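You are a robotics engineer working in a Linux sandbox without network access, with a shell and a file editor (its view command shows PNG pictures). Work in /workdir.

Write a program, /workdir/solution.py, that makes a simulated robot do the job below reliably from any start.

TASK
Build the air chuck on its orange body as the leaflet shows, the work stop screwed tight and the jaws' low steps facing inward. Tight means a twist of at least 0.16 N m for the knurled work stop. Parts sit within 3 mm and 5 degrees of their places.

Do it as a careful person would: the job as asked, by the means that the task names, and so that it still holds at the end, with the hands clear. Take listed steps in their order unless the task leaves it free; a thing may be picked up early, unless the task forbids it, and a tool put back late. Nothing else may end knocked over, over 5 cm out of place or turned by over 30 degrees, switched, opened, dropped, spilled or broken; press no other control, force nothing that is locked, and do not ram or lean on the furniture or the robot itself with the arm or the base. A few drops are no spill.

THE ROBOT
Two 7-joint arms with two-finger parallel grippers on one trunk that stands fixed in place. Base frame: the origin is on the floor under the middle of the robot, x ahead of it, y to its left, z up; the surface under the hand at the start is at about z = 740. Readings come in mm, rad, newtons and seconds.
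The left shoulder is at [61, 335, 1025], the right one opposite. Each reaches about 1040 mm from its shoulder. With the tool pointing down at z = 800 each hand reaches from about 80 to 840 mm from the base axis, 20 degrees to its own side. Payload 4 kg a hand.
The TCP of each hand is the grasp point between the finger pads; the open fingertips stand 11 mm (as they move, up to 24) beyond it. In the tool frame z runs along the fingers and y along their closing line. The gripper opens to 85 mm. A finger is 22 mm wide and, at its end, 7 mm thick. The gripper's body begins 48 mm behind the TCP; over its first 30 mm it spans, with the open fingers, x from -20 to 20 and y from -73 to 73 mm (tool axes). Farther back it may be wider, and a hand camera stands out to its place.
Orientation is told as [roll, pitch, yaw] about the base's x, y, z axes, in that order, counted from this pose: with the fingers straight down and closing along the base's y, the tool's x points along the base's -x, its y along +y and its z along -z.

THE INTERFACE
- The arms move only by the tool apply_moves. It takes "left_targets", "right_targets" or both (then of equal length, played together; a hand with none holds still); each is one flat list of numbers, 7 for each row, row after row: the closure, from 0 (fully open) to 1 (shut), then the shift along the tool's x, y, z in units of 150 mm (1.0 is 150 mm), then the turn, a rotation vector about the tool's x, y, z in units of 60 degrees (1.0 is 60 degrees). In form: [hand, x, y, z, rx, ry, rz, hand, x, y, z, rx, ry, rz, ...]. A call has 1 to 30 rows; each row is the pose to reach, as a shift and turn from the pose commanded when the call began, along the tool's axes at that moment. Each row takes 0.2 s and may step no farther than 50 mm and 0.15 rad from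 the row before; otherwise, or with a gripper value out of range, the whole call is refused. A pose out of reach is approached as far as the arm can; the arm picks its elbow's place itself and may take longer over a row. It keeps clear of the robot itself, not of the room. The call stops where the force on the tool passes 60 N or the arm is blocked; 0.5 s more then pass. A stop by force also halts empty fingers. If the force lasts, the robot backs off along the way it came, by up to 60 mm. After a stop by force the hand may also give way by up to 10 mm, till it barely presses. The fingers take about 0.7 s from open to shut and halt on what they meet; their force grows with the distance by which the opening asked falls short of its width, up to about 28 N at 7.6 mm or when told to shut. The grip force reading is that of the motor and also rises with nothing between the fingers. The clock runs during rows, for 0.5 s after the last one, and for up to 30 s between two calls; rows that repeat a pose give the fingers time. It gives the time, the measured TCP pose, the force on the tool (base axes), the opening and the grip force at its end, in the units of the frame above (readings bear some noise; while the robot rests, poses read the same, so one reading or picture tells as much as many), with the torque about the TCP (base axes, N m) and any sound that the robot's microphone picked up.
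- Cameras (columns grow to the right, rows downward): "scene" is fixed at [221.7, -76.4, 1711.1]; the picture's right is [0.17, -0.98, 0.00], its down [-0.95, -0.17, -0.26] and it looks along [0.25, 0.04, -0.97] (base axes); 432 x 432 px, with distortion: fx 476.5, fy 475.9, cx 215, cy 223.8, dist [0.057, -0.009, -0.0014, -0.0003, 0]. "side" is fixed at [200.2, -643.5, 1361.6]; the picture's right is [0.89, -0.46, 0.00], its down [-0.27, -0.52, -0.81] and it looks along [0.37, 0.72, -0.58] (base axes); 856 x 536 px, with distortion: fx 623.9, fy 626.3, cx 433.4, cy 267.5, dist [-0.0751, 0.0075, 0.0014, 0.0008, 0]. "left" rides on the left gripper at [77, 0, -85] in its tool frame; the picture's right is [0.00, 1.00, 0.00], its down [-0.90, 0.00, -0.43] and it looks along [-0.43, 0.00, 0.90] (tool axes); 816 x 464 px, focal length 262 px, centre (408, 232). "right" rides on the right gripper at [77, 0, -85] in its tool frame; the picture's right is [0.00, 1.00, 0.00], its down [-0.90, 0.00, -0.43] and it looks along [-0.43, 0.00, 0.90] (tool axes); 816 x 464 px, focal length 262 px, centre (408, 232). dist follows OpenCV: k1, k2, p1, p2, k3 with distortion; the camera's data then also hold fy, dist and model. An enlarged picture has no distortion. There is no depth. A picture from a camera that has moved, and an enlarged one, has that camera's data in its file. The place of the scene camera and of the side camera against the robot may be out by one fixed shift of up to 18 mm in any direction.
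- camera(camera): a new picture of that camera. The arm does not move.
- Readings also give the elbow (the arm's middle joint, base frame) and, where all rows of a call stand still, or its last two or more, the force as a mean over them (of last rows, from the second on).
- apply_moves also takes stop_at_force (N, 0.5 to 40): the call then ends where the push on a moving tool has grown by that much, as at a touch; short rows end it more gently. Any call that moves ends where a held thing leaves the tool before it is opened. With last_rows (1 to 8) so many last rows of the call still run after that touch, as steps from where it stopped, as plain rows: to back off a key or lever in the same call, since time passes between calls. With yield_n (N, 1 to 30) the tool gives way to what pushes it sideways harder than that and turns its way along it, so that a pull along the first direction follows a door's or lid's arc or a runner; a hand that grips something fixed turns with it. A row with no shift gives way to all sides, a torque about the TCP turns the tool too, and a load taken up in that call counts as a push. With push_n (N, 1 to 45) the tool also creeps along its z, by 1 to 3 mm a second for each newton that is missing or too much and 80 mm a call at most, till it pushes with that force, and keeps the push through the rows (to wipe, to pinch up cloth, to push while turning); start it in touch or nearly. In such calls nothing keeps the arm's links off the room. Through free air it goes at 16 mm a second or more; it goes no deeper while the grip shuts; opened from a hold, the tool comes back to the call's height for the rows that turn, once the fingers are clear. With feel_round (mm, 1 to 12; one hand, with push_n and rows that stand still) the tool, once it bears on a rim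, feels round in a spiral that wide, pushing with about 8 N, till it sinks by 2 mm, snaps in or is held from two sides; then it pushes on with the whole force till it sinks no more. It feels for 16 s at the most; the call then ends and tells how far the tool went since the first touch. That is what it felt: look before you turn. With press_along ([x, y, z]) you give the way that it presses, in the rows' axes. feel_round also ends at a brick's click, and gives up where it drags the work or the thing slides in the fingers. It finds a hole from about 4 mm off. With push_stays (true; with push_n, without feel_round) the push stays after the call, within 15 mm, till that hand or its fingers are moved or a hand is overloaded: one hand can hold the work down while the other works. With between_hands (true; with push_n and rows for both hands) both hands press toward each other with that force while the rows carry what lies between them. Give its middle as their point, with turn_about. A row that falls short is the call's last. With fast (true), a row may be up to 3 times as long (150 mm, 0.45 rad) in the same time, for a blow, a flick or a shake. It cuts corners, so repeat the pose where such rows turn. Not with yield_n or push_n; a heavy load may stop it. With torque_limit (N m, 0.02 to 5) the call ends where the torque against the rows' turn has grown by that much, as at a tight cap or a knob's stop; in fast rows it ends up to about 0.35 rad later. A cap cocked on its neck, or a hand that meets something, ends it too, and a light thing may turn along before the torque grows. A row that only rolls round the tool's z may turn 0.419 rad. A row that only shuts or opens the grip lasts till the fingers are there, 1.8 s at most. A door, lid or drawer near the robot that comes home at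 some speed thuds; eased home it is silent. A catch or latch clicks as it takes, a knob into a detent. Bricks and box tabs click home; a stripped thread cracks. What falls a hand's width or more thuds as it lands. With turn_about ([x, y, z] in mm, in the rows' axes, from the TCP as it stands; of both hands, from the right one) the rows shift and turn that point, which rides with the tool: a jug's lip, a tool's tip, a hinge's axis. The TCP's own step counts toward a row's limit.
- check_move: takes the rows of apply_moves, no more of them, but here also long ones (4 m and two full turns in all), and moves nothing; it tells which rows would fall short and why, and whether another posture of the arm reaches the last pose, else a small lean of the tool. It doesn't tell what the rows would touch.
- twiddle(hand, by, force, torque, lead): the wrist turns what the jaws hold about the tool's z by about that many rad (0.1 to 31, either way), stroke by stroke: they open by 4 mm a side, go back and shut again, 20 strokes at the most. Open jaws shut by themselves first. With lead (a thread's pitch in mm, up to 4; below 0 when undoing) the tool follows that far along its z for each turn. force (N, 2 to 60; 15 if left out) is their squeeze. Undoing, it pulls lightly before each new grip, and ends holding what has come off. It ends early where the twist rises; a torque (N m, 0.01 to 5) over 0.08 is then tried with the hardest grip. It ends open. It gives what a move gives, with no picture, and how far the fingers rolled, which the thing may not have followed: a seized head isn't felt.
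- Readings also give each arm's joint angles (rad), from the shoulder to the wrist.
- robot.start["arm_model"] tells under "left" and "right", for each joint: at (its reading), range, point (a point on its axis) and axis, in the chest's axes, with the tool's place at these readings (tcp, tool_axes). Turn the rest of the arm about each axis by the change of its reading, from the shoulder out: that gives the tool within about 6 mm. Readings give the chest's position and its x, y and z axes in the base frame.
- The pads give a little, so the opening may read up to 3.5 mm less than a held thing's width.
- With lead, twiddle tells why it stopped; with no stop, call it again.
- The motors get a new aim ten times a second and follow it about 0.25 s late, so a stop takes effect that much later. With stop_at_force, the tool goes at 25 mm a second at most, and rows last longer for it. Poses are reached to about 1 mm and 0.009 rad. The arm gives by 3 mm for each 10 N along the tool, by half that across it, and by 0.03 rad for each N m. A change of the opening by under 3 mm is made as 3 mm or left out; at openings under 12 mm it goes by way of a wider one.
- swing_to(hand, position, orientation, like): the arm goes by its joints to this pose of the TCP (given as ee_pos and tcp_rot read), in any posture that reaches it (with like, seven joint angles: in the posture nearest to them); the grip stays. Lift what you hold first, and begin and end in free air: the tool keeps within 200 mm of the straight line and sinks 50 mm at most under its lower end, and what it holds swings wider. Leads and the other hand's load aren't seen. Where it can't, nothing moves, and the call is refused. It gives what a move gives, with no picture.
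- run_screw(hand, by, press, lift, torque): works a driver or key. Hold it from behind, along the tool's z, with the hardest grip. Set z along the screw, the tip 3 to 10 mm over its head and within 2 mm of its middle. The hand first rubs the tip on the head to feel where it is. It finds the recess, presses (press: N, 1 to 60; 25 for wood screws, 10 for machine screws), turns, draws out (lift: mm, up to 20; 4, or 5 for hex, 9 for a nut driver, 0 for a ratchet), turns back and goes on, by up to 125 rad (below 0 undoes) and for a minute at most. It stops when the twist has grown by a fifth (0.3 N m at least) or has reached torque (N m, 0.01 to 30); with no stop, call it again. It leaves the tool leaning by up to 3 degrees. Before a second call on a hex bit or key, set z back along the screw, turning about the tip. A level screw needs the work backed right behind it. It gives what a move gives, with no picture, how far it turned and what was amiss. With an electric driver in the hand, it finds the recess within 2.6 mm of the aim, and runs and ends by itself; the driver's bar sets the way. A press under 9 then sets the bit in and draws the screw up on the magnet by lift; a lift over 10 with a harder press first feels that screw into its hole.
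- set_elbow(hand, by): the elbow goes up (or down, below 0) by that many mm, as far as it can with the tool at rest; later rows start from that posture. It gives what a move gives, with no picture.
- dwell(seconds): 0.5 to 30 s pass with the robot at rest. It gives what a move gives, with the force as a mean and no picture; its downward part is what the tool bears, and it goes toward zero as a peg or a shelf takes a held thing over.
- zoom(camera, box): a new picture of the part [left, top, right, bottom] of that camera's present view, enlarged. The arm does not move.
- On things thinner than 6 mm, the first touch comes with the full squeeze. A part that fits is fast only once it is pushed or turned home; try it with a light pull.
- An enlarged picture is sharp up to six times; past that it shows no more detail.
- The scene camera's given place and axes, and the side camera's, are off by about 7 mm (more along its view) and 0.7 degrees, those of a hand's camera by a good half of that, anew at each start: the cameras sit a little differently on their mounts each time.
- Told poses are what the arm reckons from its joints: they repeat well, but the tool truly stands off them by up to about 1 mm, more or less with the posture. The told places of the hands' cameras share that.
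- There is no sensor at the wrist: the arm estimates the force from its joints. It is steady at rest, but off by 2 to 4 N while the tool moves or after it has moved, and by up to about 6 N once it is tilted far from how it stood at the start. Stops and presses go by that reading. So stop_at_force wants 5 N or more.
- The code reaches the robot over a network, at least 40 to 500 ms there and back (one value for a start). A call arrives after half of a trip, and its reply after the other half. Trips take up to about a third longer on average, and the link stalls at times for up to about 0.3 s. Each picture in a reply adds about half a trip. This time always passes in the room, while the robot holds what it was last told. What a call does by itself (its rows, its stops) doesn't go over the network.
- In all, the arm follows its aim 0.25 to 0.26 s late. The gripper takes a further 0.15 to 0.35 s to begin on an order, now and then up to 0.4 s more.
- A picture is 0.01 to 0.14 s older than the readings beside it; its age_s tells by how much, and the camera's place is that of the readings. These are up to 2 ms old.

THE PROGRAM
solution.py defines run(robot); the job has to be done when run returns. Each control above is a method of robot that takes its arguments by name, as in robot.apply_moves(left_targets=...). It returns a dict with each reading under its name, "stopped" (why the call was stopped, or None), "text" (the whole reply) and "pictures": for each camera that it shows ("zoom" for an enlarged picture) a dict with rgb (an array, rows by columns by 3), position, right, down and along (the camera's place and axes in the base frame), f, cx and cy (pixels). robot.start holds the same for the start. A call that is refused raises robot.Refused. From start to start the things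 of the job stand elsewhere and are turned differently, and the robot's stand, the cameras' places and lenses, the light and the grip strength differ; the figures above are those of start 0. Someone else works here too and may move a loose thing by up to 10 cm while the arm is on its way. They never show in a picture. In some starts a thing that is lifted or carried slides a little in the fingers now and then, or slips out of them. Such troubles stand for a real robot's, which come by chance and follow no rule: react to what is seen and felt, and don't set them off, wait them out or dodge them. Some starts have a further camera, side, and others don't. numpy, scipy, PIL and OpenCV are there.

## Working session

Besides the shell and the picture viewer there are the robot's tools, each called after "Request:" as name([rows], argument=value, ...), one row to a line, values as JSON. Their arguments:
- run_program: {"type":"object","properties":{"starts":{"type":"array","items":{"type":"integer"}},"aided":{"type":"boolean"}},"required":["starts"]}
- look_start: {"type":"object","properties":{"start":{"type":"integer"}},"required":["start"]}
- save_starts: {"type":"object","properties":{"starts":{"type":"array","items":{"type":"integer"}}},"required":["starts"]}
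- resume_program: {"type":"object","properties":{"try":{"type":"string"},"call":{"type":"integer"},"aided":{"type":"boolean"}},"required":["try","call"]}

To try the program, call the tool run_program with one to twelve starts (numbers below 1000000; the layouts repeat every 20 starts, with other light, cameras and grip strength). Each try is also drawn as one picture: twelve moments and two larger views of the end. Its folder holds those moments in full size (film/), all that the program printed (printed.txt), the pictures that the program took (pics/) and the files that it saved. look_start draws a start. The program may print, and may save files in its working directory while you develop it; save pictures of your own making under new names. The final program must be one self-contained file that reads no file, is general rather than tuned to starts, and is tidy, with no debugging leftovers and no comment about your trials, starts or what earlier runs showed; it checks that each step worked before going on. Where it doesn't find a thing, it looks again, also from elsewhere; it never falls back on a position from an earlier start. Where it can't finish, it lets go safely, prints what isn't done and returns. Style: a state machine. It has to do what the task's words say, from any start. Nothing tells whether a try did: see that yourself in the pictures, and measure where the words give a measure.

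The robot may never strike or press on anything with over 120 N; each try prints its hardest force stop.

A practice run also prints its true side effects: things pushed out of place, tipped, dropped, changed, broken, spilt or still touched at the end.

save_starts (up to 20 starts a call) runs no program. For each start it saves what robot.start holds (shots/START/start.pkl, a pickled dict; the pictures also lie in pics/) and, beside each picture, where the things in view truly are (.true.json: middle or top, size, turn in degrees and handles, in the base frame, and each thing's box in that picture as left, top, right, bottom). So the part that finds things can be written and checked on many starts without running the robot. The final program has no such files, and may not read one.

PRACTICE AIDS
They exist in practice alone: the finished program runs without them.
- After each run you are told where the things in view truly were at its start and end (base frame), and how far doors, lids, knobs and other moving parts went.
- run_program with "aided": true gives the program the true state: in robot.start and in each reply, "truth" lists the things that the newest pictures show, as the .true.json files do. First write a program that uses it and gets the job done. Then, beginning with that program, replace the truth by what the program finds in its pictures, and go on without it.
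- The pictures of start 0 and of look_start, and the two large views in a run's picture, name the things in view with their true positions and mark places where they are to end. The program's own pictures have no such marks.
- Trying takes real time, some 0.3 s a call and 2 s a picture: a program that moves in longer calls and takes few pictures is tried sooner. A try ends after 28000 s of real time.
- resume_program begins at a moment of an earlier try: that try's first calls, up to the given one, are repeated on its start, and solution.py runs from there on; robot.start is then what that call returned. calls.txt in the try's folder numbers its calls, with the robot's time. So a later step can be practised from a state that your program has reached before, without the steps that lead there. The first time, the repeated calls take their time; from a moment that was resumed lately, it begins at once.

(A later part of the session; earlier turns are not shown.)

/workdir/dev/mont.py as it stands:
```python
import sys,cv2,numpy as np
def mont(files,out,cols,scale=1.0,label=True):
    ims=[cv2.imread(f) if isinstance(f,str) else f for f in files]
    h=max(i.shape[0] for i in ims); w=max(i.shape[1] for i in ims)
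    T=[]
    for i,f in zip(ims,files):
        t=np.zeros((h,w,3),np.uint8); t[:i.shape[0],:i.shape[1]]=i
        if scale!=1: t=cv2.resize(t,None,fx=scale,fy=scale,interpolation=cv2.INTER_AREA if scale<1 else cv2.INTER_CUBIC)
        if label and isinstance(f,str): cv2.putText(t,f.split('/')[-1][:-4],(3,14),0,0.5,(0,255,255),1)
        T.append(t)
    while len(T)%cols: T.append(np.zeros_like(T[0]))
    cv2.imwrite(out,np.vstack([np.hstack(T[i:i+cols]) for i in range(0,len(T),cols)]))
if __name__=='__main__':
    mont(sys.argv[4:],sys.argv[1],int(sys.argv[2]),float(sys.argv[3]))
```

```bash
cd /workdir; cut -c1-260 runs/005_start0/printed.txt | sed 's/F \[.*w 85.2 0..//; s/stop None//' | head -60; ls runs/005_start0; python3 - <<'EOF'
import pickle,numpy as np,cv2
for s in range(20):
    d=pickle.load(open(f'shots/{s}/start.pkl','rb'))
    out=[]
    for c in ('left','right'):
        p=d['pictures'][c]; hsv=cv2.cvtColor(p['rgb'],cv2.COLOR_RGB2HSV)
        m=((hsv[...,0]>5)&(hsv[...,0]<25)&(hsv[...,1]>170)&(hsv[...,2]>100)).astype(np.uint8)
        m=cv2.morphologyEx(m,cv2.MORPH_CLOSE,np.ones((7,7)))
        n,l,st,ce=cv2.connectedComponentsWithStats(m)
        if n<2: continue
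        i=1+np.argmax(st[1:,4]); u=ce[i]
        r=p['along']+p['right']*(u[0]-p['cx'])/p['f']+p['down']*(u[1]-p['cy'])/p['f']
        P=p['position']+r*(775-p['position'][2])/r[2]
        out.append(np.round(P[:2]).tolist())
    print(s,out,d['left_ee_pos'],d['right_ee_pos'],d['left_tcp_rot'][2],d['pictures']['left']['f'],d['pictures']['right']['f'],d['chest position'],'side' in d['pictures'])
EOF
```

```text
body t 2.8 cmd [596.4  25.  901.4] [0.  0.2 0. ] pos [596.5, 25.1, 901.1] [0.002, 0.202, 0.004]  q [0.349, 1.065, -0.447, 0.653, 0.274, 1.642, 2.524] 
body t 5.9 cmd [471.5  25.  874.4] [ 0.   -0.45  0.  ] pos [471.2, 25.2, 874.7] [0.004, -0.451, 0.002]  q [0.808, 0.515, -0.035, 1.913, 0.75, 0.525, 1.681] 
body t 8.3 cmd [519.1  25.  893.5] [0. 0. 0.] pos [518.7, 25.0, 893.7] [-0.001, 0.0, -0.003]  q [0.335, 0.752, -0.464, 1.333, 0.342, 1.134, 2.311] 
body t 11.3 cmd [505.5 -14.7 883.1] [ 0.  -0.3  0.9] pos [505.3, -14.8, 883.6] [-0.002, -0.302, 0.902]  q [0.77, 0.773, -0.094, 1.292, 0.398, 1.162, 1.227] 
body t 14.0 cmd [537.5   7.1 893.5] [0.  0.  1.6] pos [537.2, 7.2, 894.0] [-0.002, 0.002, 1.599]  q [0.55, 0.759, -0.082, 1.232, 0.063, 1.152, 0.908] 
body t 16.9 cmd [574.4  -9.2 883.1] [ 0.  -0.3  2.4] pos [573.9, -9.2, 883.4] [0.0, -0.299, 2.4]  q [0.621, 1.192, 0.113, 0.38, -0.056, 1.866, 0.171] 
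body t 19.6 cmd [554.9  25.  893.5] [0.   0.   3.14] pos [554.6, 25.2, 893.7] [-0.002, -0.005, 3.138]  q [0.681, 0.775, 0.26, 1.21, -0.195, 1.185, -0.415] 
body t 22.5 cmd [548.7  38.6 893.5] [ 0.     0.    -2.283] pos [549.0, 38.7, 893.5] [0.002, 0.0, -2.285]  q [0.775, 0.764, 0.461, 1.279, -0.34, 1.173, -1.152] 
body t 25.3 cmd [537.2  42.9 893.5] [ 0.     0.    -1.583] pos [536.9, 42.6, 893.4] [0.003, 0.005, -1.585]  q [0.876, 0.768, 0.627, 1.335, -0.45, 1.18, -1.77] 
cover t 28.0 cmd [602.1 255.3 847.4] [ 0.     0.    -1.583] pos [602.0, 255.1, 847.5] [0.0, 0.004, -1.585]  q [0.473, 0.806, 0.611, 1.431, -0.49, 1.059, -1.323] 
cover t 30.7 cmd [608.1 253.  847.4] [ 0.     0.    -2.283] pos [608.1, 252.5, 847.3] [-0.003, 0.002, -2.281]  q [0.375, 0.787, 0.429, 1.398, -0.346, 1.033, -0.742] 
cover t 33.6 cmd [611.3 246.  847.4] [0.   0.   3.14] pos [611.3, 246.2, 847.4] [0.0, -0.001, 3.14]  q [0.258, 0.773, 0.199, 1.375, -0.162, 1.011, -0.028] 
cover t 36.3 cmd [629.3 221.  840.4] [ 0.  -0.3  2.4] pos [629.5, 221.6, 840.5] [-0.003, -0.297, 2.403]  q [0.291, 1.031, 0.086, 0.876, 0.07, 1.496, 0.487] 
cover t 39.2 cmd [602.3 236.7 847.4] [0.  0.  1.6] pos [602.4, 237.1, 847.5] [-0.004, 0.0, 1.6]  q [0.077, 0.763, -0.162, 1.403, 0.136, 0.983, 1.271] 
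cover t 42.0 cmd [578.9 217.  840.4] [ 0.  -0.3  0.9] pos [578.7, 216.8, 841.1] [0.002, -0.3, 0.902]  q [0.288, 0.696, -0.143, 1.623, 0.534, 0.819, 1.477] 
cover t 44.9 cmd [592.7 246.  847.4] [0. 0. 0.] pos [592.5, 245.7, 847.9] [0.0, 0.002, 0.003]  q [-0.166, 0.82, -0.585, 1.431, 0.487, 1.038, 2.616] 
cover t 47.5 cmd [552.1 246.  833.9] [ 0.   -0.45  0.  ] pos [552.2, 246.3, 834.6] [0.005, -0.448, 0.0]  q [0.213, 0.534, -0.024, 2.094, 0.997, 0.14, 1.944] 
cover t 50.7 cmd [661.3 246.  853.4] [0.  0.2 0. ] pos [661.0, 246.1, 853.7] [0.002, 0.197, -0.002]  q [-0.065, 1.114, -0.621, 0.771, 0.494, 1.564, 2.787] 
stop t 53.4 cmd [437.3 233.  838.4] [0.  0.2 0. ] pos [436.8, 233.0, 838.7] [0.002, 0.197, -0.002]  q [-0.239, 0.721, -0.71, 1.785, 0.443, 1.016, 2.482] 
SHORT None ['left hand out of reach, approached as far as the arm can: row 5 (row 5: joint 4 at its end (1 is at the shoulder); short by 21.0 mm and 0.122 rad)', "left joints allow a turn about the tool's z of: [1.92, -4.189]"]
stop t 56.2 cmd [355.5 232.7 826.4] [ 0.002 -0.318  0.002] pos [355.5, 232.7, 826.4] [0.002, -0.318, 0.002]  q [0.232, 0.347, -0.276, 2.527, 1.609, 0.239, 1.086] 
stop t 59.3 cmd [373.  233.  833.4] [0. 0. 0.] pos [373.5, 233.0, 833.4] [0.0, 0.0, -0.002]  q [-0.279, 0.541, -0.782, 2.173, 0.627, 0.665, 2.199] 
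stop t 62.2 cmd [359.2 209.3 828.1] [ 0.  -0.3  0.9] pos [360.1, 209.8, 828.4] [-0.003, -0.3, 0.897]  q [0.641, 0.426, -0.03, 2.271, 0.649, 0.532, 1.0] 
stop t 65.1 cmd [378.1 228.  833.4] [0.  0.  1.6] pos [379.5, 228.1, 833.8] [-0.002, 0.002, 1.597]  q [0.178, 0.421, -0.161, 2.168, 0.12, 0.559, 1.117] 
stop t 68.0 cmd [400.3 212.5 828.1] [ 0.  -0.3  2.4] pos [401.0, 213.4, 828.2] [0.0, -0.297, 2.396]  q [0.492, 0.621, 0.124, 1.834, 0.038, 0.969, 0.337] 
stop t 70.8 cmd [383.  233.  833.4] [0.   0.   3.14] pos [383.8, 233.6, 833.5] [0.0, 0.0, 3.138]  q [0.482, 0.421, 0.255, 2.171, -0.194, 0.571, -0.08] 
stop t 73.8 cmd [381.3 236.8 833.4] [ 0.     0.    -2.283] pos [381.8, 237.3, 833.1] [0.001, 0.0, -2.285]  q [0.675, 0.443, 0.524, 2.189, -0.391, 0.597, -0.724] 
stop t 76.5 cmd [378.1 238.  833.4] [ 0.     0.    -1.583] pos [378.3, 238.1, 833.2] [0.007, -0.003, -1.587]  q [0.813, 0.469, 0.714, 2.21, -0.532, 0.628, -1.265] 
fingers t 82.4 cmd [450. 300. 950.] [0.  0.  2.4] pos [450.5, 300.0, 949.6] [0.0, 0.003, 2.4]  q [0.278, 0.302, 0.265, 1.84, -0.094, 1.009, 0.768] 
fingers t 85.1 cmd [450. 300. 950.] [0.  0.  2.4] pos [450.5, 300.1, 949.6] [0.0, 0.003, 2.4] F [-1.5, -1.0, -1.0] M [0.2, -0.28, 0.13] w 51.2 0.0 q [0.278, 0.302, 0.265, 1.84, -0.094, 1.009, 0.768] 
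fingers t 87.6 cmd [450. 300. 950.] [0.  0.  2.4] pos [450.5, 300.1, 949.6] [0.0, 0.003, 2.4] F [-1.5, -1.0, -1.0] M [0.2, -0.29, 0.12] w 25.2 0.0 q [0.278, 0.302, 0.265, 1.84, -0.094, 1.009, 0.768] 
fingers t 90.1 cmd [450. 300. 950.] [0.  0.  2.4] pos [450.5, 300.1, 949.6] [0.0, 0.003, 2.4] F [-1.5, -1.0, -1.0] M [0.2, -0.29, 0.12] w 17.2 0.1 q [0.278, 0.302, 0.265, 1.84, -0.094, 1.009, 0.768] 
fingers t 92.6 cmd [450. 300. 950.] [0.  0.  2.4] pos [450.5, 300.0, 949.6] [0.0, 0.003, 2.4] F [-1.5, -0.9, -0.9] M [0.19, -0.3, 0.12] w 0.0 20.6 q [0.278, 0.302, 0.265, 1.84, -0.094, 1.009, 0.768] 
body t 97.3 cmd [596.4  25.  901.4] [0.  0.2 0. ] pos [596.4, 25.3, 901.6] [0.004, 0.199, 0.0]  q [0.401, 1.211, -0.853, 0.417, 0.649, 1.792, 2.409] 
body t 100.4 cmd [471.5  25.  874.4] [ 0.   -0.45  0.  ] pos [471.1, 24.7, 874.5] [0.002, -0.449, -0.003]  q [0.572, 0.642, -0.503, 1.773, 1.025, 0.791, 1.435] 
body t 102.7 cmd [519.1  25.  893.5] [0. 0. 0.] pos [518.4, 25.0, 892.9] [-0.002, 0.002, 0.004]  q [0.307, 0.895, -0.764, 1.194, 0.6, 1.276, 2.1] 
body t 105.7 cmd [505.5  64.7 883.1] [-0.  -0.3 -0.9] pos [505.1, 65.0, 882.8] [0.0, -0.301, -0.899]  q [0.695, 0.895, -0.407, 1.105, 0.621, 1.335, 1.075] 
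body t 108.5 cmd [537.5  42.9 893.5] [ 0.   0.  -1.6] pos [537.5, 43.1, 893.0] [0.0, -0.002, -1.599]  q [0.485, 0.869, -0.398, 1.073, 0.318, 1.257, 0.689] 
SHORT None ['right hand out of reach, approached as far as the arm can: row 7 (row 7: joint 4, 6 at its end (1 is at the shoulder); short by 6.0 mm and 0.122 rad)', "right joints allow a turn about the tool's z of: [3.142, -2.793]"]
body t 110.9 cmd [569.   56.8 883.9] [-0.018 -0.255 -2.281] pos [569.0, 56.8, 883.9] [-0.018, -0.255, -2.281]  q [0.654, 1.311, -0.201, 0.11, 0.229, 1.976, 0.19] 
body t 114.2 cmd [554.9  25.  893.5] [ 0.    0.   -3.14] pos [554.9, 25.1, 894.3] [0.005, 0.0, 3.14]  q [0.574, 0.843, -0.11, 1.061, 0.093, 1.244, -0.679] 
body t 117.2 cmd [548.7  11.4 893.5] [0.    0.    2.283] pos [549.0, 11.3, 893.8] [0.003, 0.0, 2.285]  q [0.637, 0.805, 0.061, 1.134, -0.047, 1.208, -1.433] 
body t 120.0 cmd [537.2   7.1 893.5] [0.    0.    1.583] pos [537.0, 6.7, 894.4] [0.0, 0.002, 1.583]  q [0.731, 0.777, 0.236, 1.201, -0.175, 1.183, -2.054] 
top t 123.0 cmd [ 477.1 -253.3  855.4] [0.    0.    1.583] pos [476.2, -253.7, 857.1] [0.0, 0.004, 1.583]  q [0.358, 0.511, 0.25, 1.871, -0.169, 0.778, -1.576] 
top t 125.7 cmd [ 483.1 -251.   855.4] [0.    0.    2.283] pos [482.6, -250.8, 857.3] [0.002, 0.005, 2.281]  q [0.232, 0.518, 0.066, 1.843, -0.038, 0.782, -1.007] 
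top t 128.7 cmd [ 486.3 -244.   855.4] [ 0.    0.   -3.14] pos [486.2, -244.3, 857.3] [0.007, 0.0, -3.141]  q [0.068, 0.539, -0.188, 1.82, 0.145, 0.796, -0.332] 
top t 131.5 cmd [ 504.3 -219.   848.4] [ 0.  -0.3 -2.4] pos [503.7, -219.3, 849.9] [0.004, -0.3, -2.403]  q [0.147, 0.778, -0.311, 1.449, 0.335, 1.25, 0.178] 
top t 134.6 cmd [ 477.3 -234.7  855.4] [ 0.   0.  -1.6] pos [476.8, -234.6, 857.5] [-0.003, -0.005, -1.601]  q [-0.18, 0.602, -0.599, 1.829, 0.443, 0.85, 0.904] 
top t 137.4 cmd [ 453.9 -215.   848.4] [-0.  -0.3 -0.9] pos [453.6, -215.4, 850.0] [0.0, -0.307, -0.901]  q [0.086, 0.569, -0.59, 1.997, 0.871, 0.848, 0.986] 
top t 140.4 cmd [ 467.7 -244.   855.4] [0. 0. 0.] pos [467.3, -244.3, 857.1] [-0.002, 0.001, -0.003]  q [-0.426, 0.735, -0.991, 1.862, 0.747, 0.972, 2.234] 
top t 143.4 cmd [ 427.1 -244.   841.9] [ 0.   -0.45  0.  ] pos [426.9, -244.0, 844.1] [-0.003, -0.449, 0.004]  q [-0.126, 0.429, -0.613, 2.438, 1.792, 0.419, 1.033] 
top t 146.9 cmd [ 536.3 -244.   861.4] [0.  0.2 0. ] pos [535.4, -244.2, 863.2] [-0.007, 0.197, -0.002]  q [-0.269, 0.895, -0.836, 1.4, 0.567, 1.312, 2.519] 
master t 149.4 cmd [ 660.3 -169.   860.4] [0.  0.2 0. ] pos [659.4, -169.3, 862.0] [-0.007, 0.197, -0.002]  q [0.049, 1.169, -0.756, 0.658, 0.602, 1.648, 2.656] 
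master t 152.6 cmd [ 551.1 -169.   840.9] [ 0.   -0.45  0.  ] pos [550.3, -169.1, 842.3] [-0.003, -0.454, 0.0]  q [0.145, 0.588, -0.394, 2.007, 1.237, 0.428, 1.59] 
master t 155.2 cmd [ 591.7 -169.   854.4] [0. 0. 0.] pos [591.0, -168.7, 856.1] [-0.005, 0.002, -0.002]  q [-0.11, 0.911, -0.813, 1.349, 0.677, 1.169, 2.368] 
master t 158.2 cmd [ 577.9 -140.   847.4] [-0.  -0.3 -0.9] pos [577.6, -140.0, 848.7] [0.0, -0.304, -0.899]  q [0.267, 0.785, -0.435, 1.487, 0.728, 1.025, 1.239] 
master t 161.0 cmd [ 601.3 -159.7  854.4] [ 0.   0.  -1.6] pos [600.8, -160.1, 855.9] [0.0, -0.006, -1.603]  q [0.077, 0.829, -0.438, 1.307, 0.367, 1.084, 0.977] 
master t 164.0 cmd [ 628.3 -144.   847.4] [ 0.  -0.3 -2.4] pos [627.0, -144.3, 848.9] [-0.002, -0.302, -2.398]  q [0.319, 1.112, -0.173, 0.689, 0.25, 1.637, 0.304] 
master t 166.8 cmd [ 610.3 -169.   854.4] [ 0.    0.   -3.14] pos [609.2, -169.6, 856.6] [0.005, 0.0, -3.141]  q [0.244, 0.794, -0.077, 1.293, 0.068, 1.058, -0.332] 
master t 169.8 cmd [ 607.1 -176.   854.4] [0.    0.    2.283] pos [606.1, -176.7, 856.6] [0.005, 0.002, 2.283]  q [0.349, 0.782, 0.143, 1.318, -0.112, 1.054, -1.049] 
calls.txt
film
film.png
log.pkl
pics
printed.txt
solution.py
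0 [[533.0, 16.0], [528.0, 26.0]] [440.8, 132.2, 1072.4] [480.9, -252.7, 1080.9] 0.002 262.3 262.3 [0.1, 0.2, 1025.0] True
1 [[523.0, 28.0], [542.0, 26.0]] [492.3, 229.2, 1014.8] [442.9, -122.9, 1068.0] 0.0 262.3 262.3 [0.1, -0.1, 1024.9] True
2 [[581.0, -17.0], [580.0, -32.0]] [487.4, 240.5, 1014.5] [437.3, -142.3, 1056.4] 0.0 262.3 262.3 [-0.1, 0.1, 1025.0] True
3 [[1051.0, 342.0], [537.0, 31.0]] [444.2, 116.5, 1050.1] [477.6, -260.3, 1031.4] -0.001 262.3 262.3 [-0.1, -0.0, 1024.8] True
4 [[1004.0, 243.0], [475.0, 40.0]] [526.6, 132.2, 1026.4] [525.6, -380.7, 1036.6] 0.002 262.3 262.3 [0.1, -0.1, 1024.9] True
5 [[570.0, -99.0], [583.0, -130.0]] [375.1, 30.3, 1026.8] [467.2, -433.0, 1036.2] 0.002 262.3 262.3 [0.1, 0.0, 1024.8] True
6 [[580.0, -68.0], [577.0, -91.0]] [444.0, 120.1, 1041.4] [540.3, -384.0, 1027.0] 0.002 262.3 262.3 [-0.0, 0.1, 1024.9] True
7 [[531.0, 25.0], [534.0, 24.0]] [466.3, 277.8, 1072.1] [440.5, -132.2, 1055.6] 0.0 262.3 262.3 [-0.0, 0.3, 1024.8] True
8 [[482.0, 80.0], [497.0, 77.0]] [462.5, 284.5, 1060.9] [374.2, -35.2, 1068.8] 0.002 262.3 262.3 [-0.2, 0.0, 1024.9] True
9 [[541.0, -76.0], [516.0, -92.0]] [453.9, 75.5, 1090.9] [484.7, -398.2, 1056.0] 0.0 262.3 262.3 [-0.2, 0.1, 1024.8] True
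10 [[549.0, 76.0], [526.0, 73.0]] [427.6, 168.7, 1096.7] [422.6, -180.9, 1109.1] 0.0 262.3 262.3 [0.1, -0.0, 1024.9] True
11 [[588.0, 31.0], [569.0, 22.0]] [437.5, 143.0, 1065.4] [424.2, -177.3, 1069.8] 0.0 262.3 262.3 [-0.1, 0.0, 1024.7] True
12 [[534.0, -22.0], [525.0, -41.0]] [438.9, 135.0, 1074.2] [439.3, -320.4, 1047.5] -0.002 262.3 262.3 [0.1, 0.1, 1024.8] True
13 [[586.0, -25.0], [595.0, -9.0]] [434.6, 150.8, 1087.4] [507.8, -190.8, 1028.9] 0.0 262.3 262.3 [-0.2, 0.0, 1024.8] True
14 [[542.0, 76.0], [524.0, 83.0]] [420.3, 186.8, 1117.2] [509.4, -189.7, 1049.7] 0.0 262.3 262.3 [0.0, 0.1, 1024.8] True
15 [[530.0, -27.0], [517.0, -18.0]] [527.0, 132.9, 1023.1] [478.2, -256.5, 1030.6] 0.001 262.3 262.3 [-0.0, 0.0, 1024.8] True
16 [[526.0, 85.0], [521.0, 81.0]] [456.9, 294.2, 1047.6] [526.3, -135.8, 1032.8] 0.0 262.3 262.3 [0.1, -0.2, 1024.7] True
17 [[542.0, 33.0], [526.0, 38.0]] [425.2, 174.8, 1064.4] [505.3, -200.0, 1034.6] 0.0 262.3 262.3 [-0.0, 0.1, 1024.8] True
18 [[540.0, -72.0], [533.0, -70.0]] [440.7, 131.1, 1101.1] [471.1, -270.6, 1055.8] 0.0 262.3 262.3 [0.1, -0.1, 1024.6] True
19 [[625.0, 28.0], [640.0, 37.0]] [438.8, 137.0, 1053.0] [487.4, -240.2, 1014.9] 0.0 262.3 262.3 [-0.0, -0.0, 1024.8] True
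```

```bash
cd /workdir; cat > dev/show.py <<'EOF'
import sys,pickle,cv2
sys.path.insert(0,'/workdir/dev')
from mont import mont
L=pickle.load(open(sys.argv[1],'rb'))
idx=[int(a) for a in sys.argv[5:]]
ims=[]
for i in idx:
    im=L[i]['zoom']['rgb'][...,::-1].copy(); cv2.putText(im,str(i),(5,22),0,0.8,(0,255,255),2); ims.append(im)
mont(ims,sys.argv[2],int(sys.argv[3]),float(sys.argv[4]))
EOF
python3 -c "
import pickle
L=pickle.load(open('runs/005_start0/log.pkl','rb'))
print([(i,l['name']) for i,l in enumerate(L)])"
python3 dev/show.py runs/005_start0/log.pkl tmp/m.png 2 0.9 9 12 15 17 18 23 41 44
```

```text
[(0, 'body'), (1, 'body'), (2, 'body'), (3, 'body'), (4, 'body'), (5, 'body'), (6, 'body'), (7, 'body'), (8, 'body'), (9, 'cover'), (10, 'cover'), (11, 'cover'), (12, 'cover'), (13, 'cover'), (14, 'cover'), (15, 'cover'), (16, 'cover'), (17, 'cover'), (18, 'stop'), (19, 'stop'), (20, 'stop'), (21, 'stop'), (22, 'stop'), (23, 'stop'), (24, 'stop'), (25, 'stop'), (26, 'stop'), (27, 'fingers'), (28, 'fingers'), (29, 'fingers'), (30, 'fingers'), (31, 'fingers'), (32, 'body'), (33, 'body'), (34, 'body'), (35, 'body'), (36, 'body'), (37, 'body'), (38, 'body'), (39, 'body'), (40, 'body'), (41, 'top'), (42, 'top'), (43, 'top'), (44, 'top'), (45, 'top'), (46, 'top'), (47, 'top'), (48, 'top'), (49, 'top'), (50, 'master'), (51, 'master'), (52, 'master'), (53, 'master'), (54, 'master'), (55, 'master'), (56, 'master'), (57, 'master'), (58, 'master'), (59, 'piston'), (60, 'piston'), (61, 'piston'), (62, 'piston'), (63, 'piston'), (64, 'piston'), (65, 'piston'), (66, 'piston'), (67, 'piston'), (68, 'fingers'), (69, 'fingers'), (70, 'fingers'), (71, 'fingers'), (72, 'fingers')]
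```

View /workdir/tmp/m.png

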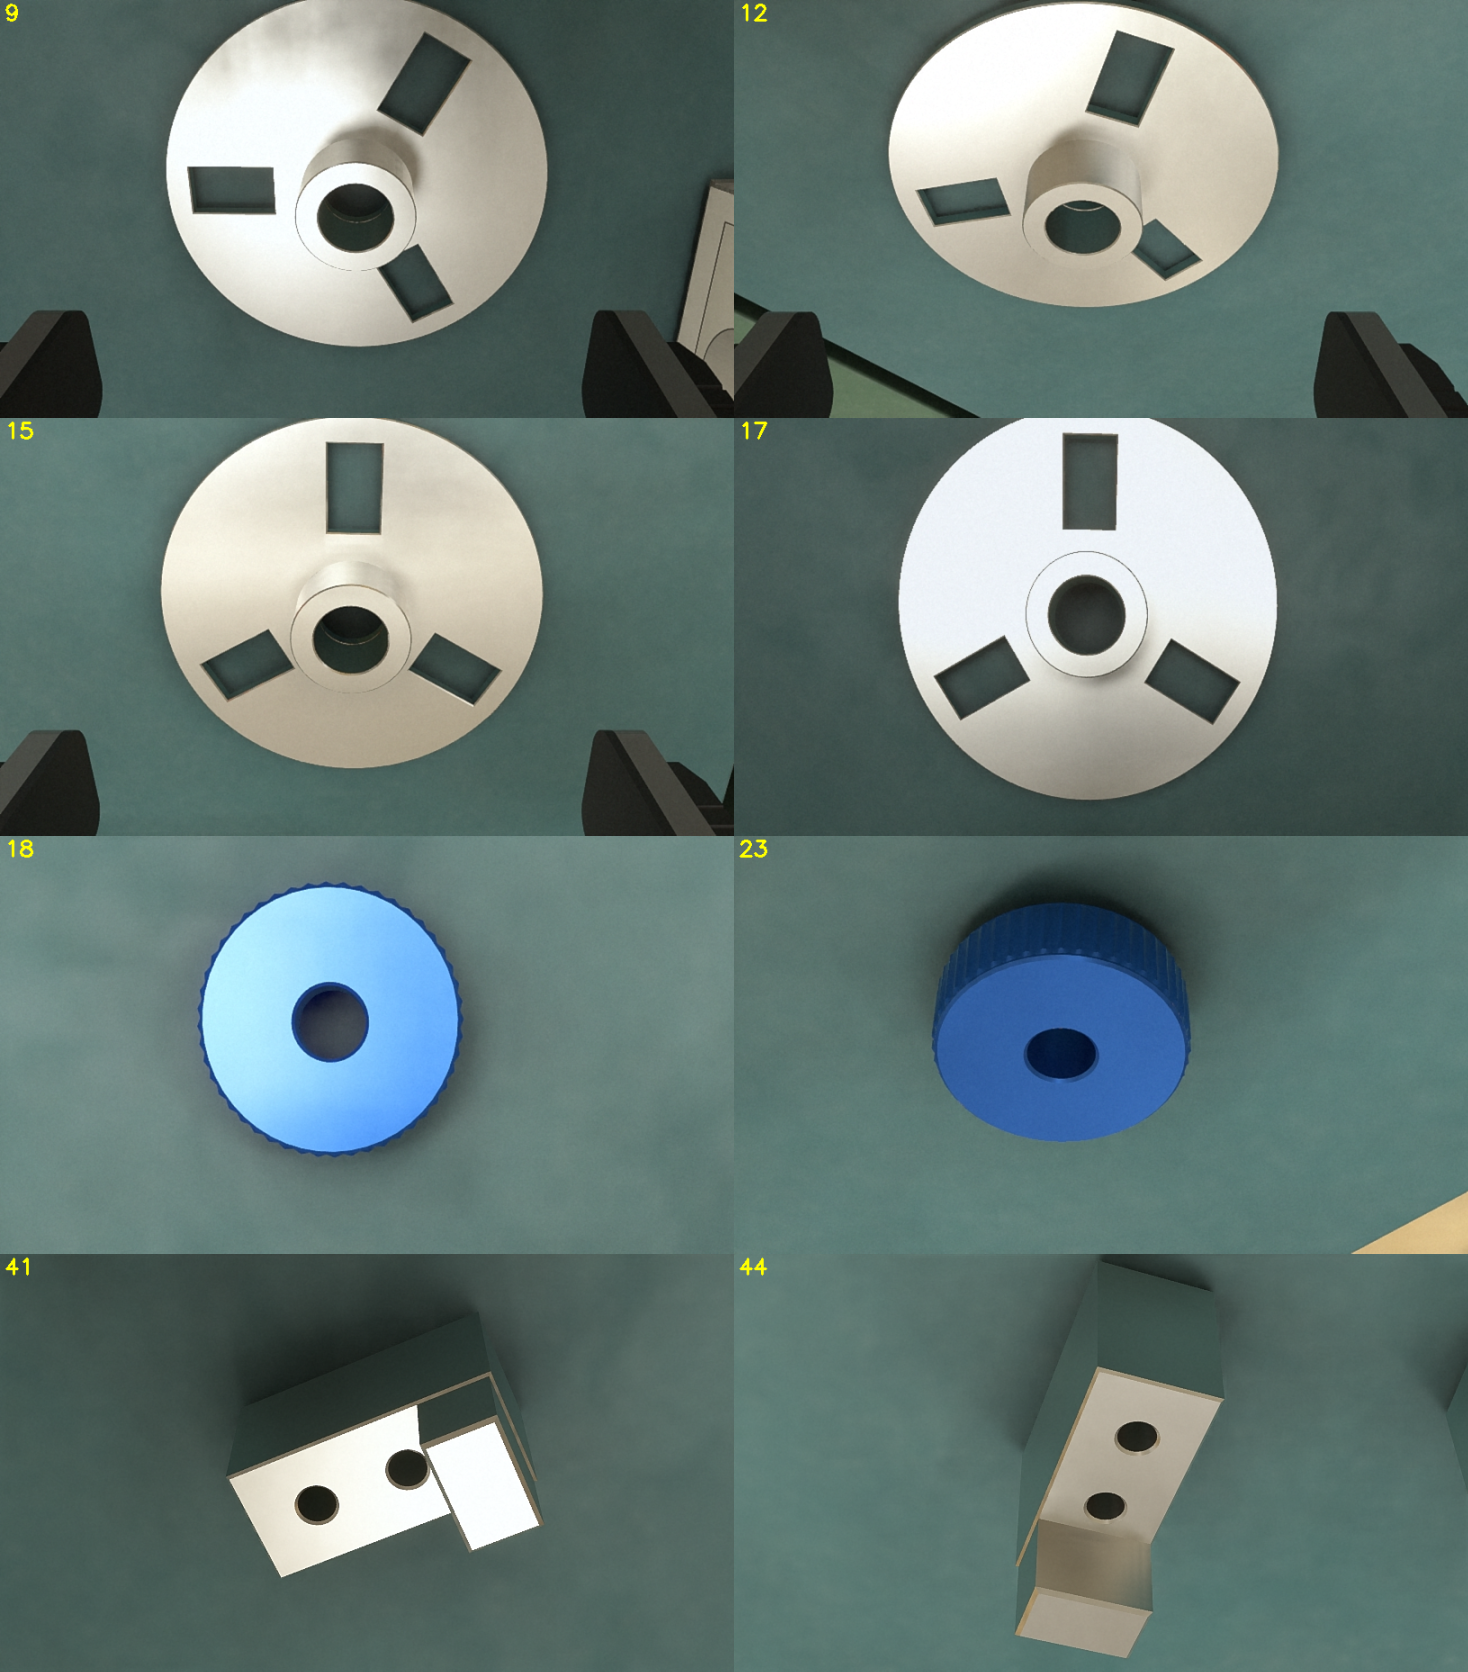

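```bash
cd /workdir; python3 - <<'EOF'
import pickle,cv2,sys,numpy as np
sys.path.insert(0,'dev')
from mont import mont
L=pickle.load(open('runs/005_start0/log.pkl','rb'))
g=lambda im:(255*(im[...,::-1]/255.)**0.6).astype(np.uint8)
mont([g(L[68]['pic']['rgb']),g(L[68]['zoom']['rgb']),g(L[69]['pic']['rgb']),g(L[69]['zoom']['rgb']),g(L[71]['pic']['rgb']),g(L[71]['zoom']['rgb'])],'tmp/m.png',2,0.9)
for i in (68,69,71): print({k:v for k,v in L[i]['zoom'].items() if k!='rgb'},L[i]['pos'],L[i]['rot'])
EOF
```

```text
{'position': array([ 371.8, -300.6, 1037.9]), 'right': array([ 2.0e-04,  1.0e+00, -6.3e-03]), 'down': array([0.9015, 0.0025, 0.4326]), 'along': array([ 0.4326, -0.0057, -0.9015]), 'f': 640.5, 'cx': 400.7, 'cy': 46.4, 'age_s': 0.046} [448.6, -299.6, 952.4] [-0.005, -0.004, 0.002]
{'position': array([ 371.8, -300.5, 1037.9]), 'right': array([ 1.0e-04,  1.0e+00, -6.2e-03]), 'down': array([0.9016, 0.0025, 0.4326]), 'along': array([ 0.4326, -0.0056, -0.9016]), 'f': 640.5, 'cx': 400.7, 'cy': 46.4, 'age_s': 0.054} [448.6, -299.6, 952.4] [-0.005, -0.004, 0.002]
{'position': array([ 371.8, -300.6, 1037.9]), 'right': array([ 2.0e-04,  1.0e+00, -6.2e-03]), 'down': array([0.9016, 0.0025, 0.4325]), 'along': array([ 0.4325, -0.0056, -0.9016]), 'f': 640.5, 'cx': 400.7, 'cy': 46.4, 'age_s': 0.054} [448.6, -299.6, 952.4] [-0.005, -0.004, 0.002]
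```

View /workdir/tmp/m.png

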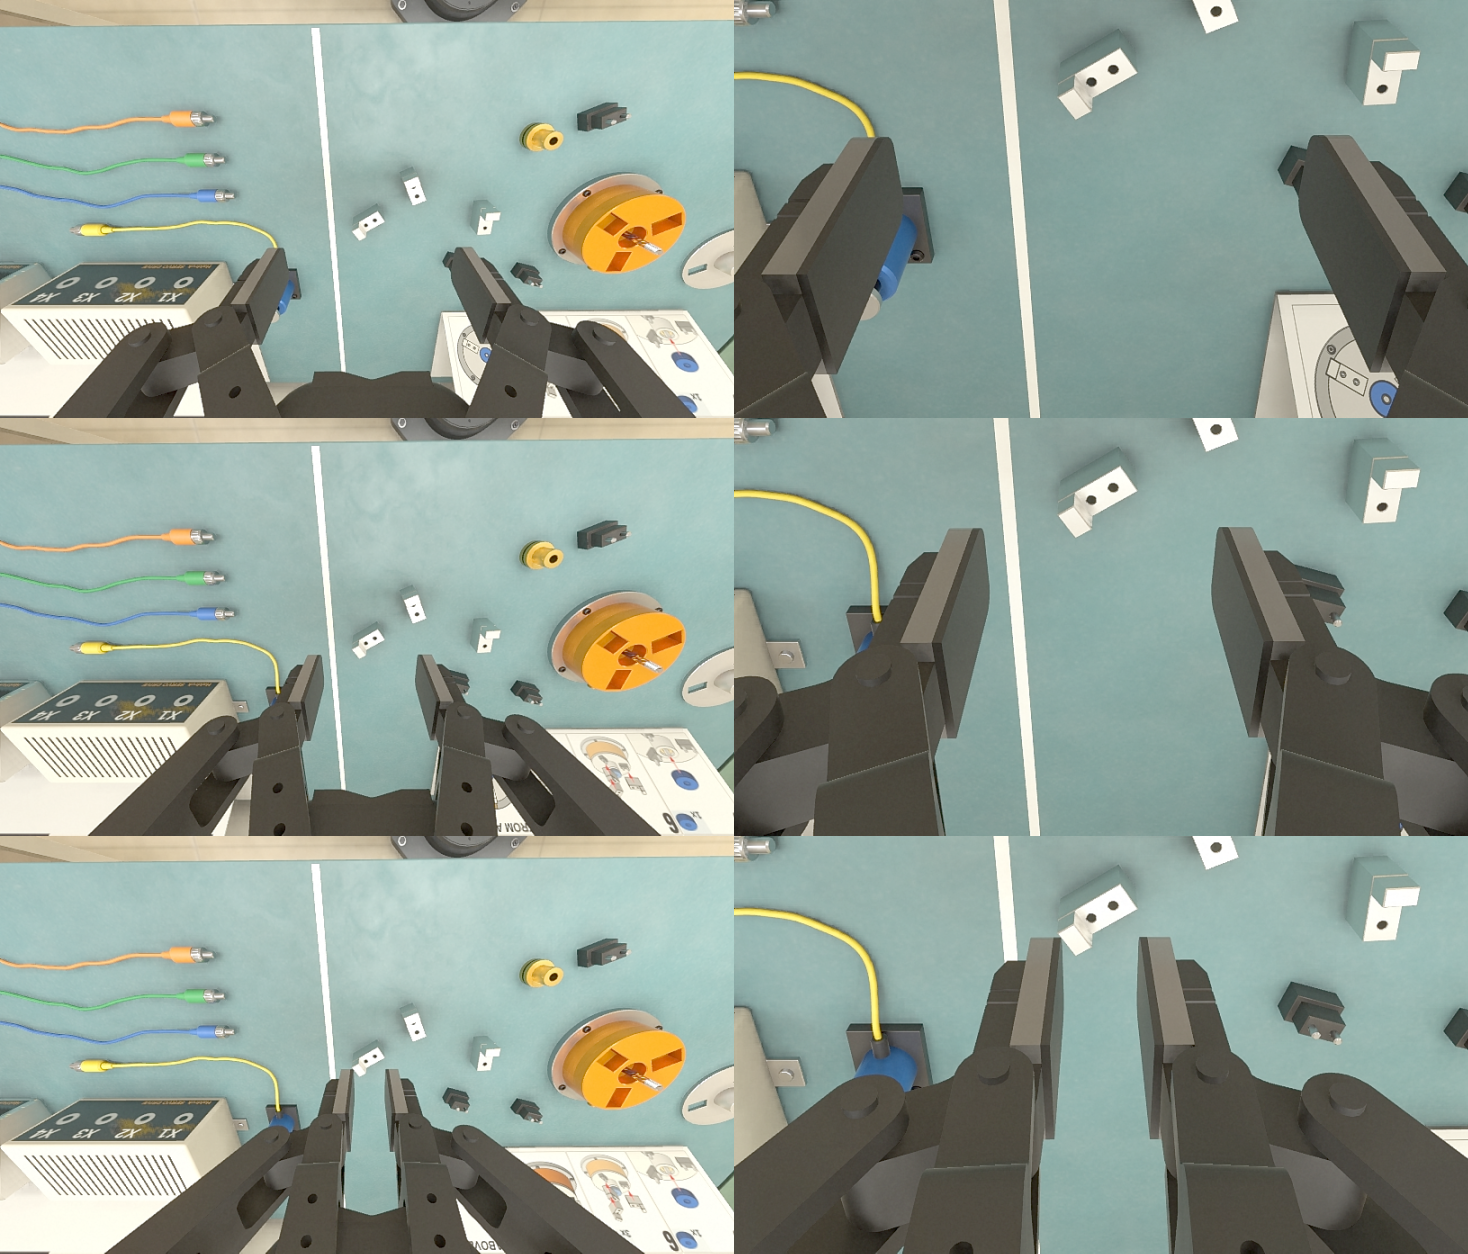

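```bash
cd /workdir; cat > dev/geo.py <<'EOF'
"""dev: parametric part models + bundle adjustment of their dimensions"""
import numpy as np, cv2
from scipy.spatial.transform import Rotation as Rot
from scipy.ndimage import map_coordinates, gaussian_filter
def rz(a): c,s=np.cos(a),np.sin(a); return np.array([[c,-s,0],[s,c,0],[0,0,1.]])
def circle(r,z,n,c=(0,0)):
    a=(np.arange(n)+.5)*2*np.pi/n
    return np.c_[c[0]+r*np.cos(a),c[1]+r*np.sin(a),np.full(n,z)],np.c_[-np.sin(a),np.cos(a),np.zeros(n)]
def line(a,b,n):
    a,b=np.array(a,float),np.array(b,float); t=(np.arange(n)+1)/(n+1)
    return a+np.outer(t,b-a),np.tile((b-a)/np.linalg.norm(b-a),(n,1))
def cat(L): return np.vstack([l[0] for l in L]),np.vstack([l[1] for l in L])
def rect(x0,x1,h,z,nx,ny):
    return cat([line((x0,-h,z),(x1,-h,z),nx),line((x0,h,z),(x1,h,z),nx),line((x0,-h,z),(x0,h,z),ny),line((x1,-h,z),(x1,h,z),ny)])
def posts(x0,x1,h,z0,z1,n): return cat([line((x,y,z0),(x,y,z1),n) for x in (x0,x1) for y in (-h,h)])
def sil(r,z0,z1,n,eye,c=(0,0)):
    d=eye[:2]-c; D=np.linalg.norm(d); a0=np.arctan2(d[1],d[0]); b=np.arccos(min(1,r/max(D,1e-6)))
    return cat([line((c[0]+r*np.cos(a),c[1]+r*np.sin(a),z0),(c[0]+r*np.cos(a),c[1]+r*np.sin(a),z1),n) for a in (a0-b,a0+b)])
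def three(e): return cat([(e[0]@rz(k*2*np.pi/3).T,e[1]@rz(k*2*np.pi/3).T) for k in range(3)])
def sbox(P,x0,x1,h,z0,z1,c=0):
    a=np.maximum(np.maximum(x0-P[...,0],P[...,0]-x1),abs(P[...,1])-h); t=P[...,2]-z1
    return np.maximum(np.maximum(np.maximum(a,t),z0-P[...,2]),(a+t+c)*.707)
def scyl(P,r,z0,z1,c=0,x=0):
    a=np.hypot(P[...,0]-x,P[...,1])-r; t=P[...,2]-z1
    return np.maximum(np.maximum(np.maximum(a,t),z0-P[...,2]),(a+t+c)*.707)
def hbox(P,x0,x1,h,z0,z1,c):
    a=np.maximum(np.maximum(x0-P[...,0],P[...,0]-x1),abs(P[...,1])-h)
    return np.minimum(np.maximum(a,z0-P[...,2]),(a-(P[...,2]-z1+c))*.707)
def hcyl(P,r,z0,z1,c,x=0):
    a=np.hypot(P[...,0]-x,P[...,1])-r
    return np.minimum(np.maximum(a,z0-P[...,2]),(a-(P[...,2]-z1+c))*.707)
def fold(P):
    a=np.round(np.arctan2(P[...,1],P[...,0])/(2*np.pi/3))*2*np.pi/3; c,s=np.cos(a),np.sin(a)
    return np.stack([c*P[...,0]+s*P[...,1],c*P[...,1]-s*P[...,0],P[...,2]],-1)
class G(dict):
    __getattr__=dict.__getitem__
def body(g,eye):
    H=g.H
    E=dict(rim_in=circle(g.R-g.c,H,120),rim_out=circle(g.R,H-g.c,120),
      bore_out=circle(g.rb+g.cb,H,50),bore_in=circle(g.rb,H-g.cb,50),bore_bot=circle(g.rb,H-g.db,40),
      pk_out=three(rect(g.p0-g.cp,g.p1+g.cp,g.ph+g.cp,H,14,10)),pk_in=three(rect(g.p0,g.p1,g.ph,H-g.cp,14,10)),pk_bot=three(rect(g.p0,g.p1,g.ph,H-g.dp,10,7)),
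      flange=circle(g.Rf,g.Hf,120),stud=sil(g.rs,H+4,g.Hs-2,20,eye),tip=circle(g.rt,g.Hs,24),side=sil(g.R,g.Hf+5,H-2,15,eye))
    def sdf(P):
        d=np.maximum(scyl(P,g.R,0,H,g.c),-np.minimum(hcyl(P,g.rb,H-g.db,H,g.cb),hbox(fold(P),g.p0,g.p1,g.ph,H-g.dp,H,g.cp)))
        return np.minimum(np.minimum(d,scyl(P,g.Rf,0,g.Hf)),scyl(P,g.rs,0,g.Hs,g.rs-g.rt))
    return E,sdf
def piston(g,eye):
    E=dict(b_in=circle(g.R-g.c,g.h,60),b_out=circle(g.R,g.h-g.c,60),s_in=circle(g.r-g.c2,g.H,50),s_out=circle(g.r,g.H-g.c2,50),
       h_out=circle(g.rh+g.ch,g.H,30),h_in=circle(g.rh,g.H-g.ch,30),ring0=circle(g.R,g.z0,50),ring1=circle(g.R,g.z1,50),foot=circle(g.R,g.zf,50),
       sb=sil(g.R,1,g.h-1,8,eye),ss=sil(g.r,g.h+1,g.H-1,14,eye))
    return E,lambda P:np.maximum(np.minimum(scyl(P,g.R,0,g.h,g.c),scyl(P,g.r,0,g.H,g.c2)),-hcyl(P,g.rh,-9,g.H,g.ch))
def master(g,eye):
    E=dict(b_in=rect(-g.l+g.c,g.l-g.c,g.w-g.c,g.h,16,10),b_out=rect(-g.l,g.l,g.w,g.h-g.c,16,10),foot=rect(-g.l,g.l,g.w,g.zf,16,10),bp=posts(-g.l,g.l,g.w,1,g.h-1,7),
       u_in=rect(g.u0+g.c2,g.u1-g.c2,g.uw-g.c2,g.H,14,8),u_out=rect(g.u0,g.u1,g.uw,g.H-g.c2,14,8),u_foot=rect(g.u0,g.u1,g.uw,g.h,12,7),up=posts(g.u0,g.u1,g.uw,g.h,g.H-1,7),
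       tip=cat([circle(g.rt,g.Hp,16,(x,0)) for x in (g.x0,g.x1)]),tip2=cat([circle(g.rp,g.Hp-g.cp,16,(x,0)) for x in (g.x0,g.x1)]),ps=cat([sil(g.rp,g.H+1,g.Hp-1,6,eye,np.array((x,0))) for x in (g.x0,g.x1)]))
    return E,lambda P:np.minimum.reduce([sbox(P,-g.l,g.l,g.w,0,g.h,g.c),sbox(P,g.u0,g.u1,g.uw,0,g.H,g.c2),scyl(P,g.rp,0,g.Hp,g.cp,g.x0),scyl(P,g.rp,0,g.Hp,g.cp,g.x1)])
def top(g,eye):
    E=dict(l_in=cat([line((-g.l+g.c,y,g.h),(g.s,y,g.h),16) for y in (g.c-g.w,g.w-g.c)]+[line((-g.l+g.c,g.c-g.w,g.h),(-g.l+g.c,g.w-g.c,g.h),10)]),
       l_out=rect(-g.l,g.l,g.w,g.h-g.c,20,10),foot=rect(-g.l,g.l,g.w,g.zf,16,8),bp=posts(-g.l,g.l,g.w,1,g.h-1,10),
       u_in=rect(g.s+g.c2,g.e-g.c2,g.uw-g.c2,g.H,6,10),u_out=rect(g.s,g.e,g.uw,g.H-g.c2,6,10),up=posts(g.s,g.e,g.uw,g.h+1,g.H-1,6),u_foot=line((g.s,-g.uw,g.h),(g.s,g.uw,g.h),8),
       h_out=cat([circle(g.rh+g.ch,g.h,20,(x,0)) for x in (g.x0,g.x1)]),h_in=cat([circle(g.rh,g.h-g.ch,20,(x,0)) for x in (g.x0,g.x1)]))
    return E,lambda P:np.maximum(np.minimum(sbox(P,-g.l,g.l,g.w,0,g.h,g.c),sbox(P,g.s,g.e,g.uw,0,g.H,g.c2)),-np.minimum(hcyl(P,g.rh,-9,g.h,g.ch,g.x0),hcyl(P,g.rh,-9,g.h,g.ch,g.x1)))
def cover(g,eye):
    E=dict(r_in=circle(g.R-g.c,g.h,120),r_out=circle(g.R,g.h-g.c,120),foot=circle(g.R,g.zf,100),w_out=three(rect(g.p0-g.cp,g.p1+g.cp,g.ph+g.cp,g.h,14,8)),w_in=three(rect(g.p0,g.p1,g.ph,g.h-g.cp,14,8)),
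       hub_in=circle(g.r-g.c2,g.H,60),hub_out=circle(g.r,g.H-g.c2,60),h_out=circle(g.rh+g.ch,g.H,40),h_in=circle(g.rh,g.H-g.ch,40),ss=sil(g.r,g.h+1,g.H-1,10,eye))
    return E,lambda P:np.maximum(np.minimum(np.maximum(scyl(P,g.R,0,g.h,g.c),-hbox(fold(P),g.p0,g.p1,g.ph,-9,g.h,g.cp)),scyl(P,g.r,0,g.H,g.c2)),-hcyl(P,g.rh,-9,g.H,g.ch))
def stop(g,eye):
    E=dict(t_in=circle(g.rt,g.H,70),h_out=circle(g.rh+g.ch,g.H,30),h_in=circle(g.rh,g.H-g.ch,30),foot=circle(g.R,g.zf,60),ss=sil(g.R,2,g.H-2,8,eye))
    return E,lambda P:np.maximum(scyl(P,g.R,0,g.H,g.R-g.rt),-hcyl(P,g.rh,-9,g.H,g.ch))
MODELS=dict(body=body,piston=piston,master=master,top=top,cover=cover,stop=stop)
GEO=dict(body=G(H=44,R=57.5,c=1,rb=15.4,cb=1,db=14,p0=22.5,p1=54,ph=10.3,cp=.7,dp=14,Rf=70,Hf=6,rs=4,rt=3,Hs=82),
 piston=G(R=15,h=14,c=.5,r=10,H=37,c2=.5,rh=4.3,ch=.5,z0=5.5,z1=8.5,zf=.5),
 master=G(l=15.5,w=10,h=14,c=.5,zf=.5,u0=-12,u1=12,uw=7,H=28,c2=.8,x0=-7,x1=7,rp=2.5,rt=1.7,Hp=38,cp=.8),
 top=G(l=20,w=9,h=28,c=.5,zf=.5,s=10,e=20,uw=9,H=40,c2=.5,x0=-9,x1=5,rh=2.8,ch=.5),
 cover=G(R=57.5,h=5,c=.5,zf=.5,p0=25.5,p1=50.5,ph=7.5,cp=.5,r=16.5,H=24,c2=.5,rh=10.4,ch=.5),
 stop=G(R=15.3,rt=14.5,H=14,rh=4,ch=.5,zf=.7))
def camera(pic,dl):
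    R=np.stack([pic['right'],pic['down'],pic['along']],1); U,_,V=np.linalg.svd(R); R=U@V
    return pic['position']+R@dl[3:],R@Rot.from_rotvec(dl[:3]).as_matrix()
def project(pic,cam,W):
    q=(W-cam[0])@cam[1]
    return q[:,:2]/q[:,2:]*pic['f']+[pic['cx']-.5,pic['cy']-.5]
def points(name,g,pose,cam):
    R=rz(pose[3]); eye=(cam[0]-pose[:3])@R
    E,sdf=MODELS[name](g,eye); P,T=cat(list(E.values()))
    lab=np.concatenate([[k]*len(v[0]) for k,v in E.items()])
    return P,T,R,eye,sdf,lab
def visible(P,eye,sdf):
    d=eye-P; d/=np.linalg.norm(d,axis=1)[:,None]
    t=np.r_[.4,.8,1.2,np.arange(2,60,1.)]
    return (sdf(P[:,None]+d[:,None]*t[:,None])>-.06).all(1)
def prep(pic,s):
    k=('g',s)
    if k not in pic: pic[k]=cv2.GaussianBlur(np.sqrt(pic['rgb'].astype(np.float32)+8)*16,(0,0),s)
    return pic[k]
def match(pic,u,n,rng,s,near,thr=1.2):
    im=prep(pic,s); t=np.arange(-rng-1,rng+1.01,.5,dtype=np.float32)
    tang=np.c_[-n[:,1],n[:,0]]; prof=0
    for o in (-1.5,0,1.5):
        X=(u[:,None]+n[:,None]*t[None,:,None]+tang[:,None]*o*max(1,s)).astype(np.float32)
        prof=prof+cv2.remap(im,X[...,0],X[...,1],cv2.INTER_LINEAR,borderMode=cv2.BORDER_REPLICATE)/3
    g=np.linalg.norm(prof[:,2:]-prof[:,:-2],axis=2)*s; t=t[1:-1]
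    pk=(g[:,1:-1]>=g[:,:-2])&(g[:,1:-1]>g[:,2:])&(g[:,1:-1]>thr)&(g[:,1:-1]>.12*g.max(1)[:,None])
    sc=np.where(pk,np.sqrt(g[:,1:-1])*np.exp(-.5*(t[1:-1]/near)**2),0); i=sc.argmax(1)+1; r=np.arange(len(u))
    a,b,c=g[r,i-1],g[r,i],g[r,i+1]
    off=t[i]+.25*(a-c)/np.minimum(a-2*b+c,-1e-6)
    return off,np.where(sc.max(1)>0,np.minimum(1,b/8),0)
def overlay(pic,u,col=(0,255,0),k=1,im=None):
    if im is None: im=cv2.resize((255*(pic['rgb'][...,::-1]/255.)**.75).astype(np.uint8),None,fx=k,fy=k,interpolation=cv2.INTER_CUBIC)
    for x,y in u:
        if abs(x)<3000 and abs(y)<3000: cv2.circle(im,(int(((x+.5)*k-.5)*16),int(((y+.5)*k-.5)*16)),14,col,-1,cv2.LINE_AA,4)
    return im
EOF
cat > dev/t1.py <<'EOF'
import sys,pickle; sys.path.insert(0,'dev')
from geo import *; from mont import mont
L=pickle.load(open('runs/005_start0/log.pkl','rb'))
POSE=dict(body=[537,25,740,0],cover=[602,246,740,np.radians(-31+90+0)],stop=[378,233,740,0],top=[477,-244,740,np.radians(-156+180)],master=[601,-169,740,np.radians(72)],piston=[417,-101,740,0])
ims=[]
for i in map(int,sys.argv[1:]):
    l=L[i]; pic=l['zoom']; cam=camera(pic,np.zeros(6)); pose=np.array(POSE[l['name']],float)
    P,T,R,eye,sdf,lab=points(l['name'],GEO[l['name']],pose,cam); v=visible(P,eye,sdf)
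    ims.append(overlay(pic,project(pic,cam,P[v]@R.T+pose[:3])))
mont(ims,'tmp/m.png',3,.7)
EOF
python3 dev/t1.py 1 2 6 33 34 38 15 23 41 44 52 56
```

```text
(no output)
```

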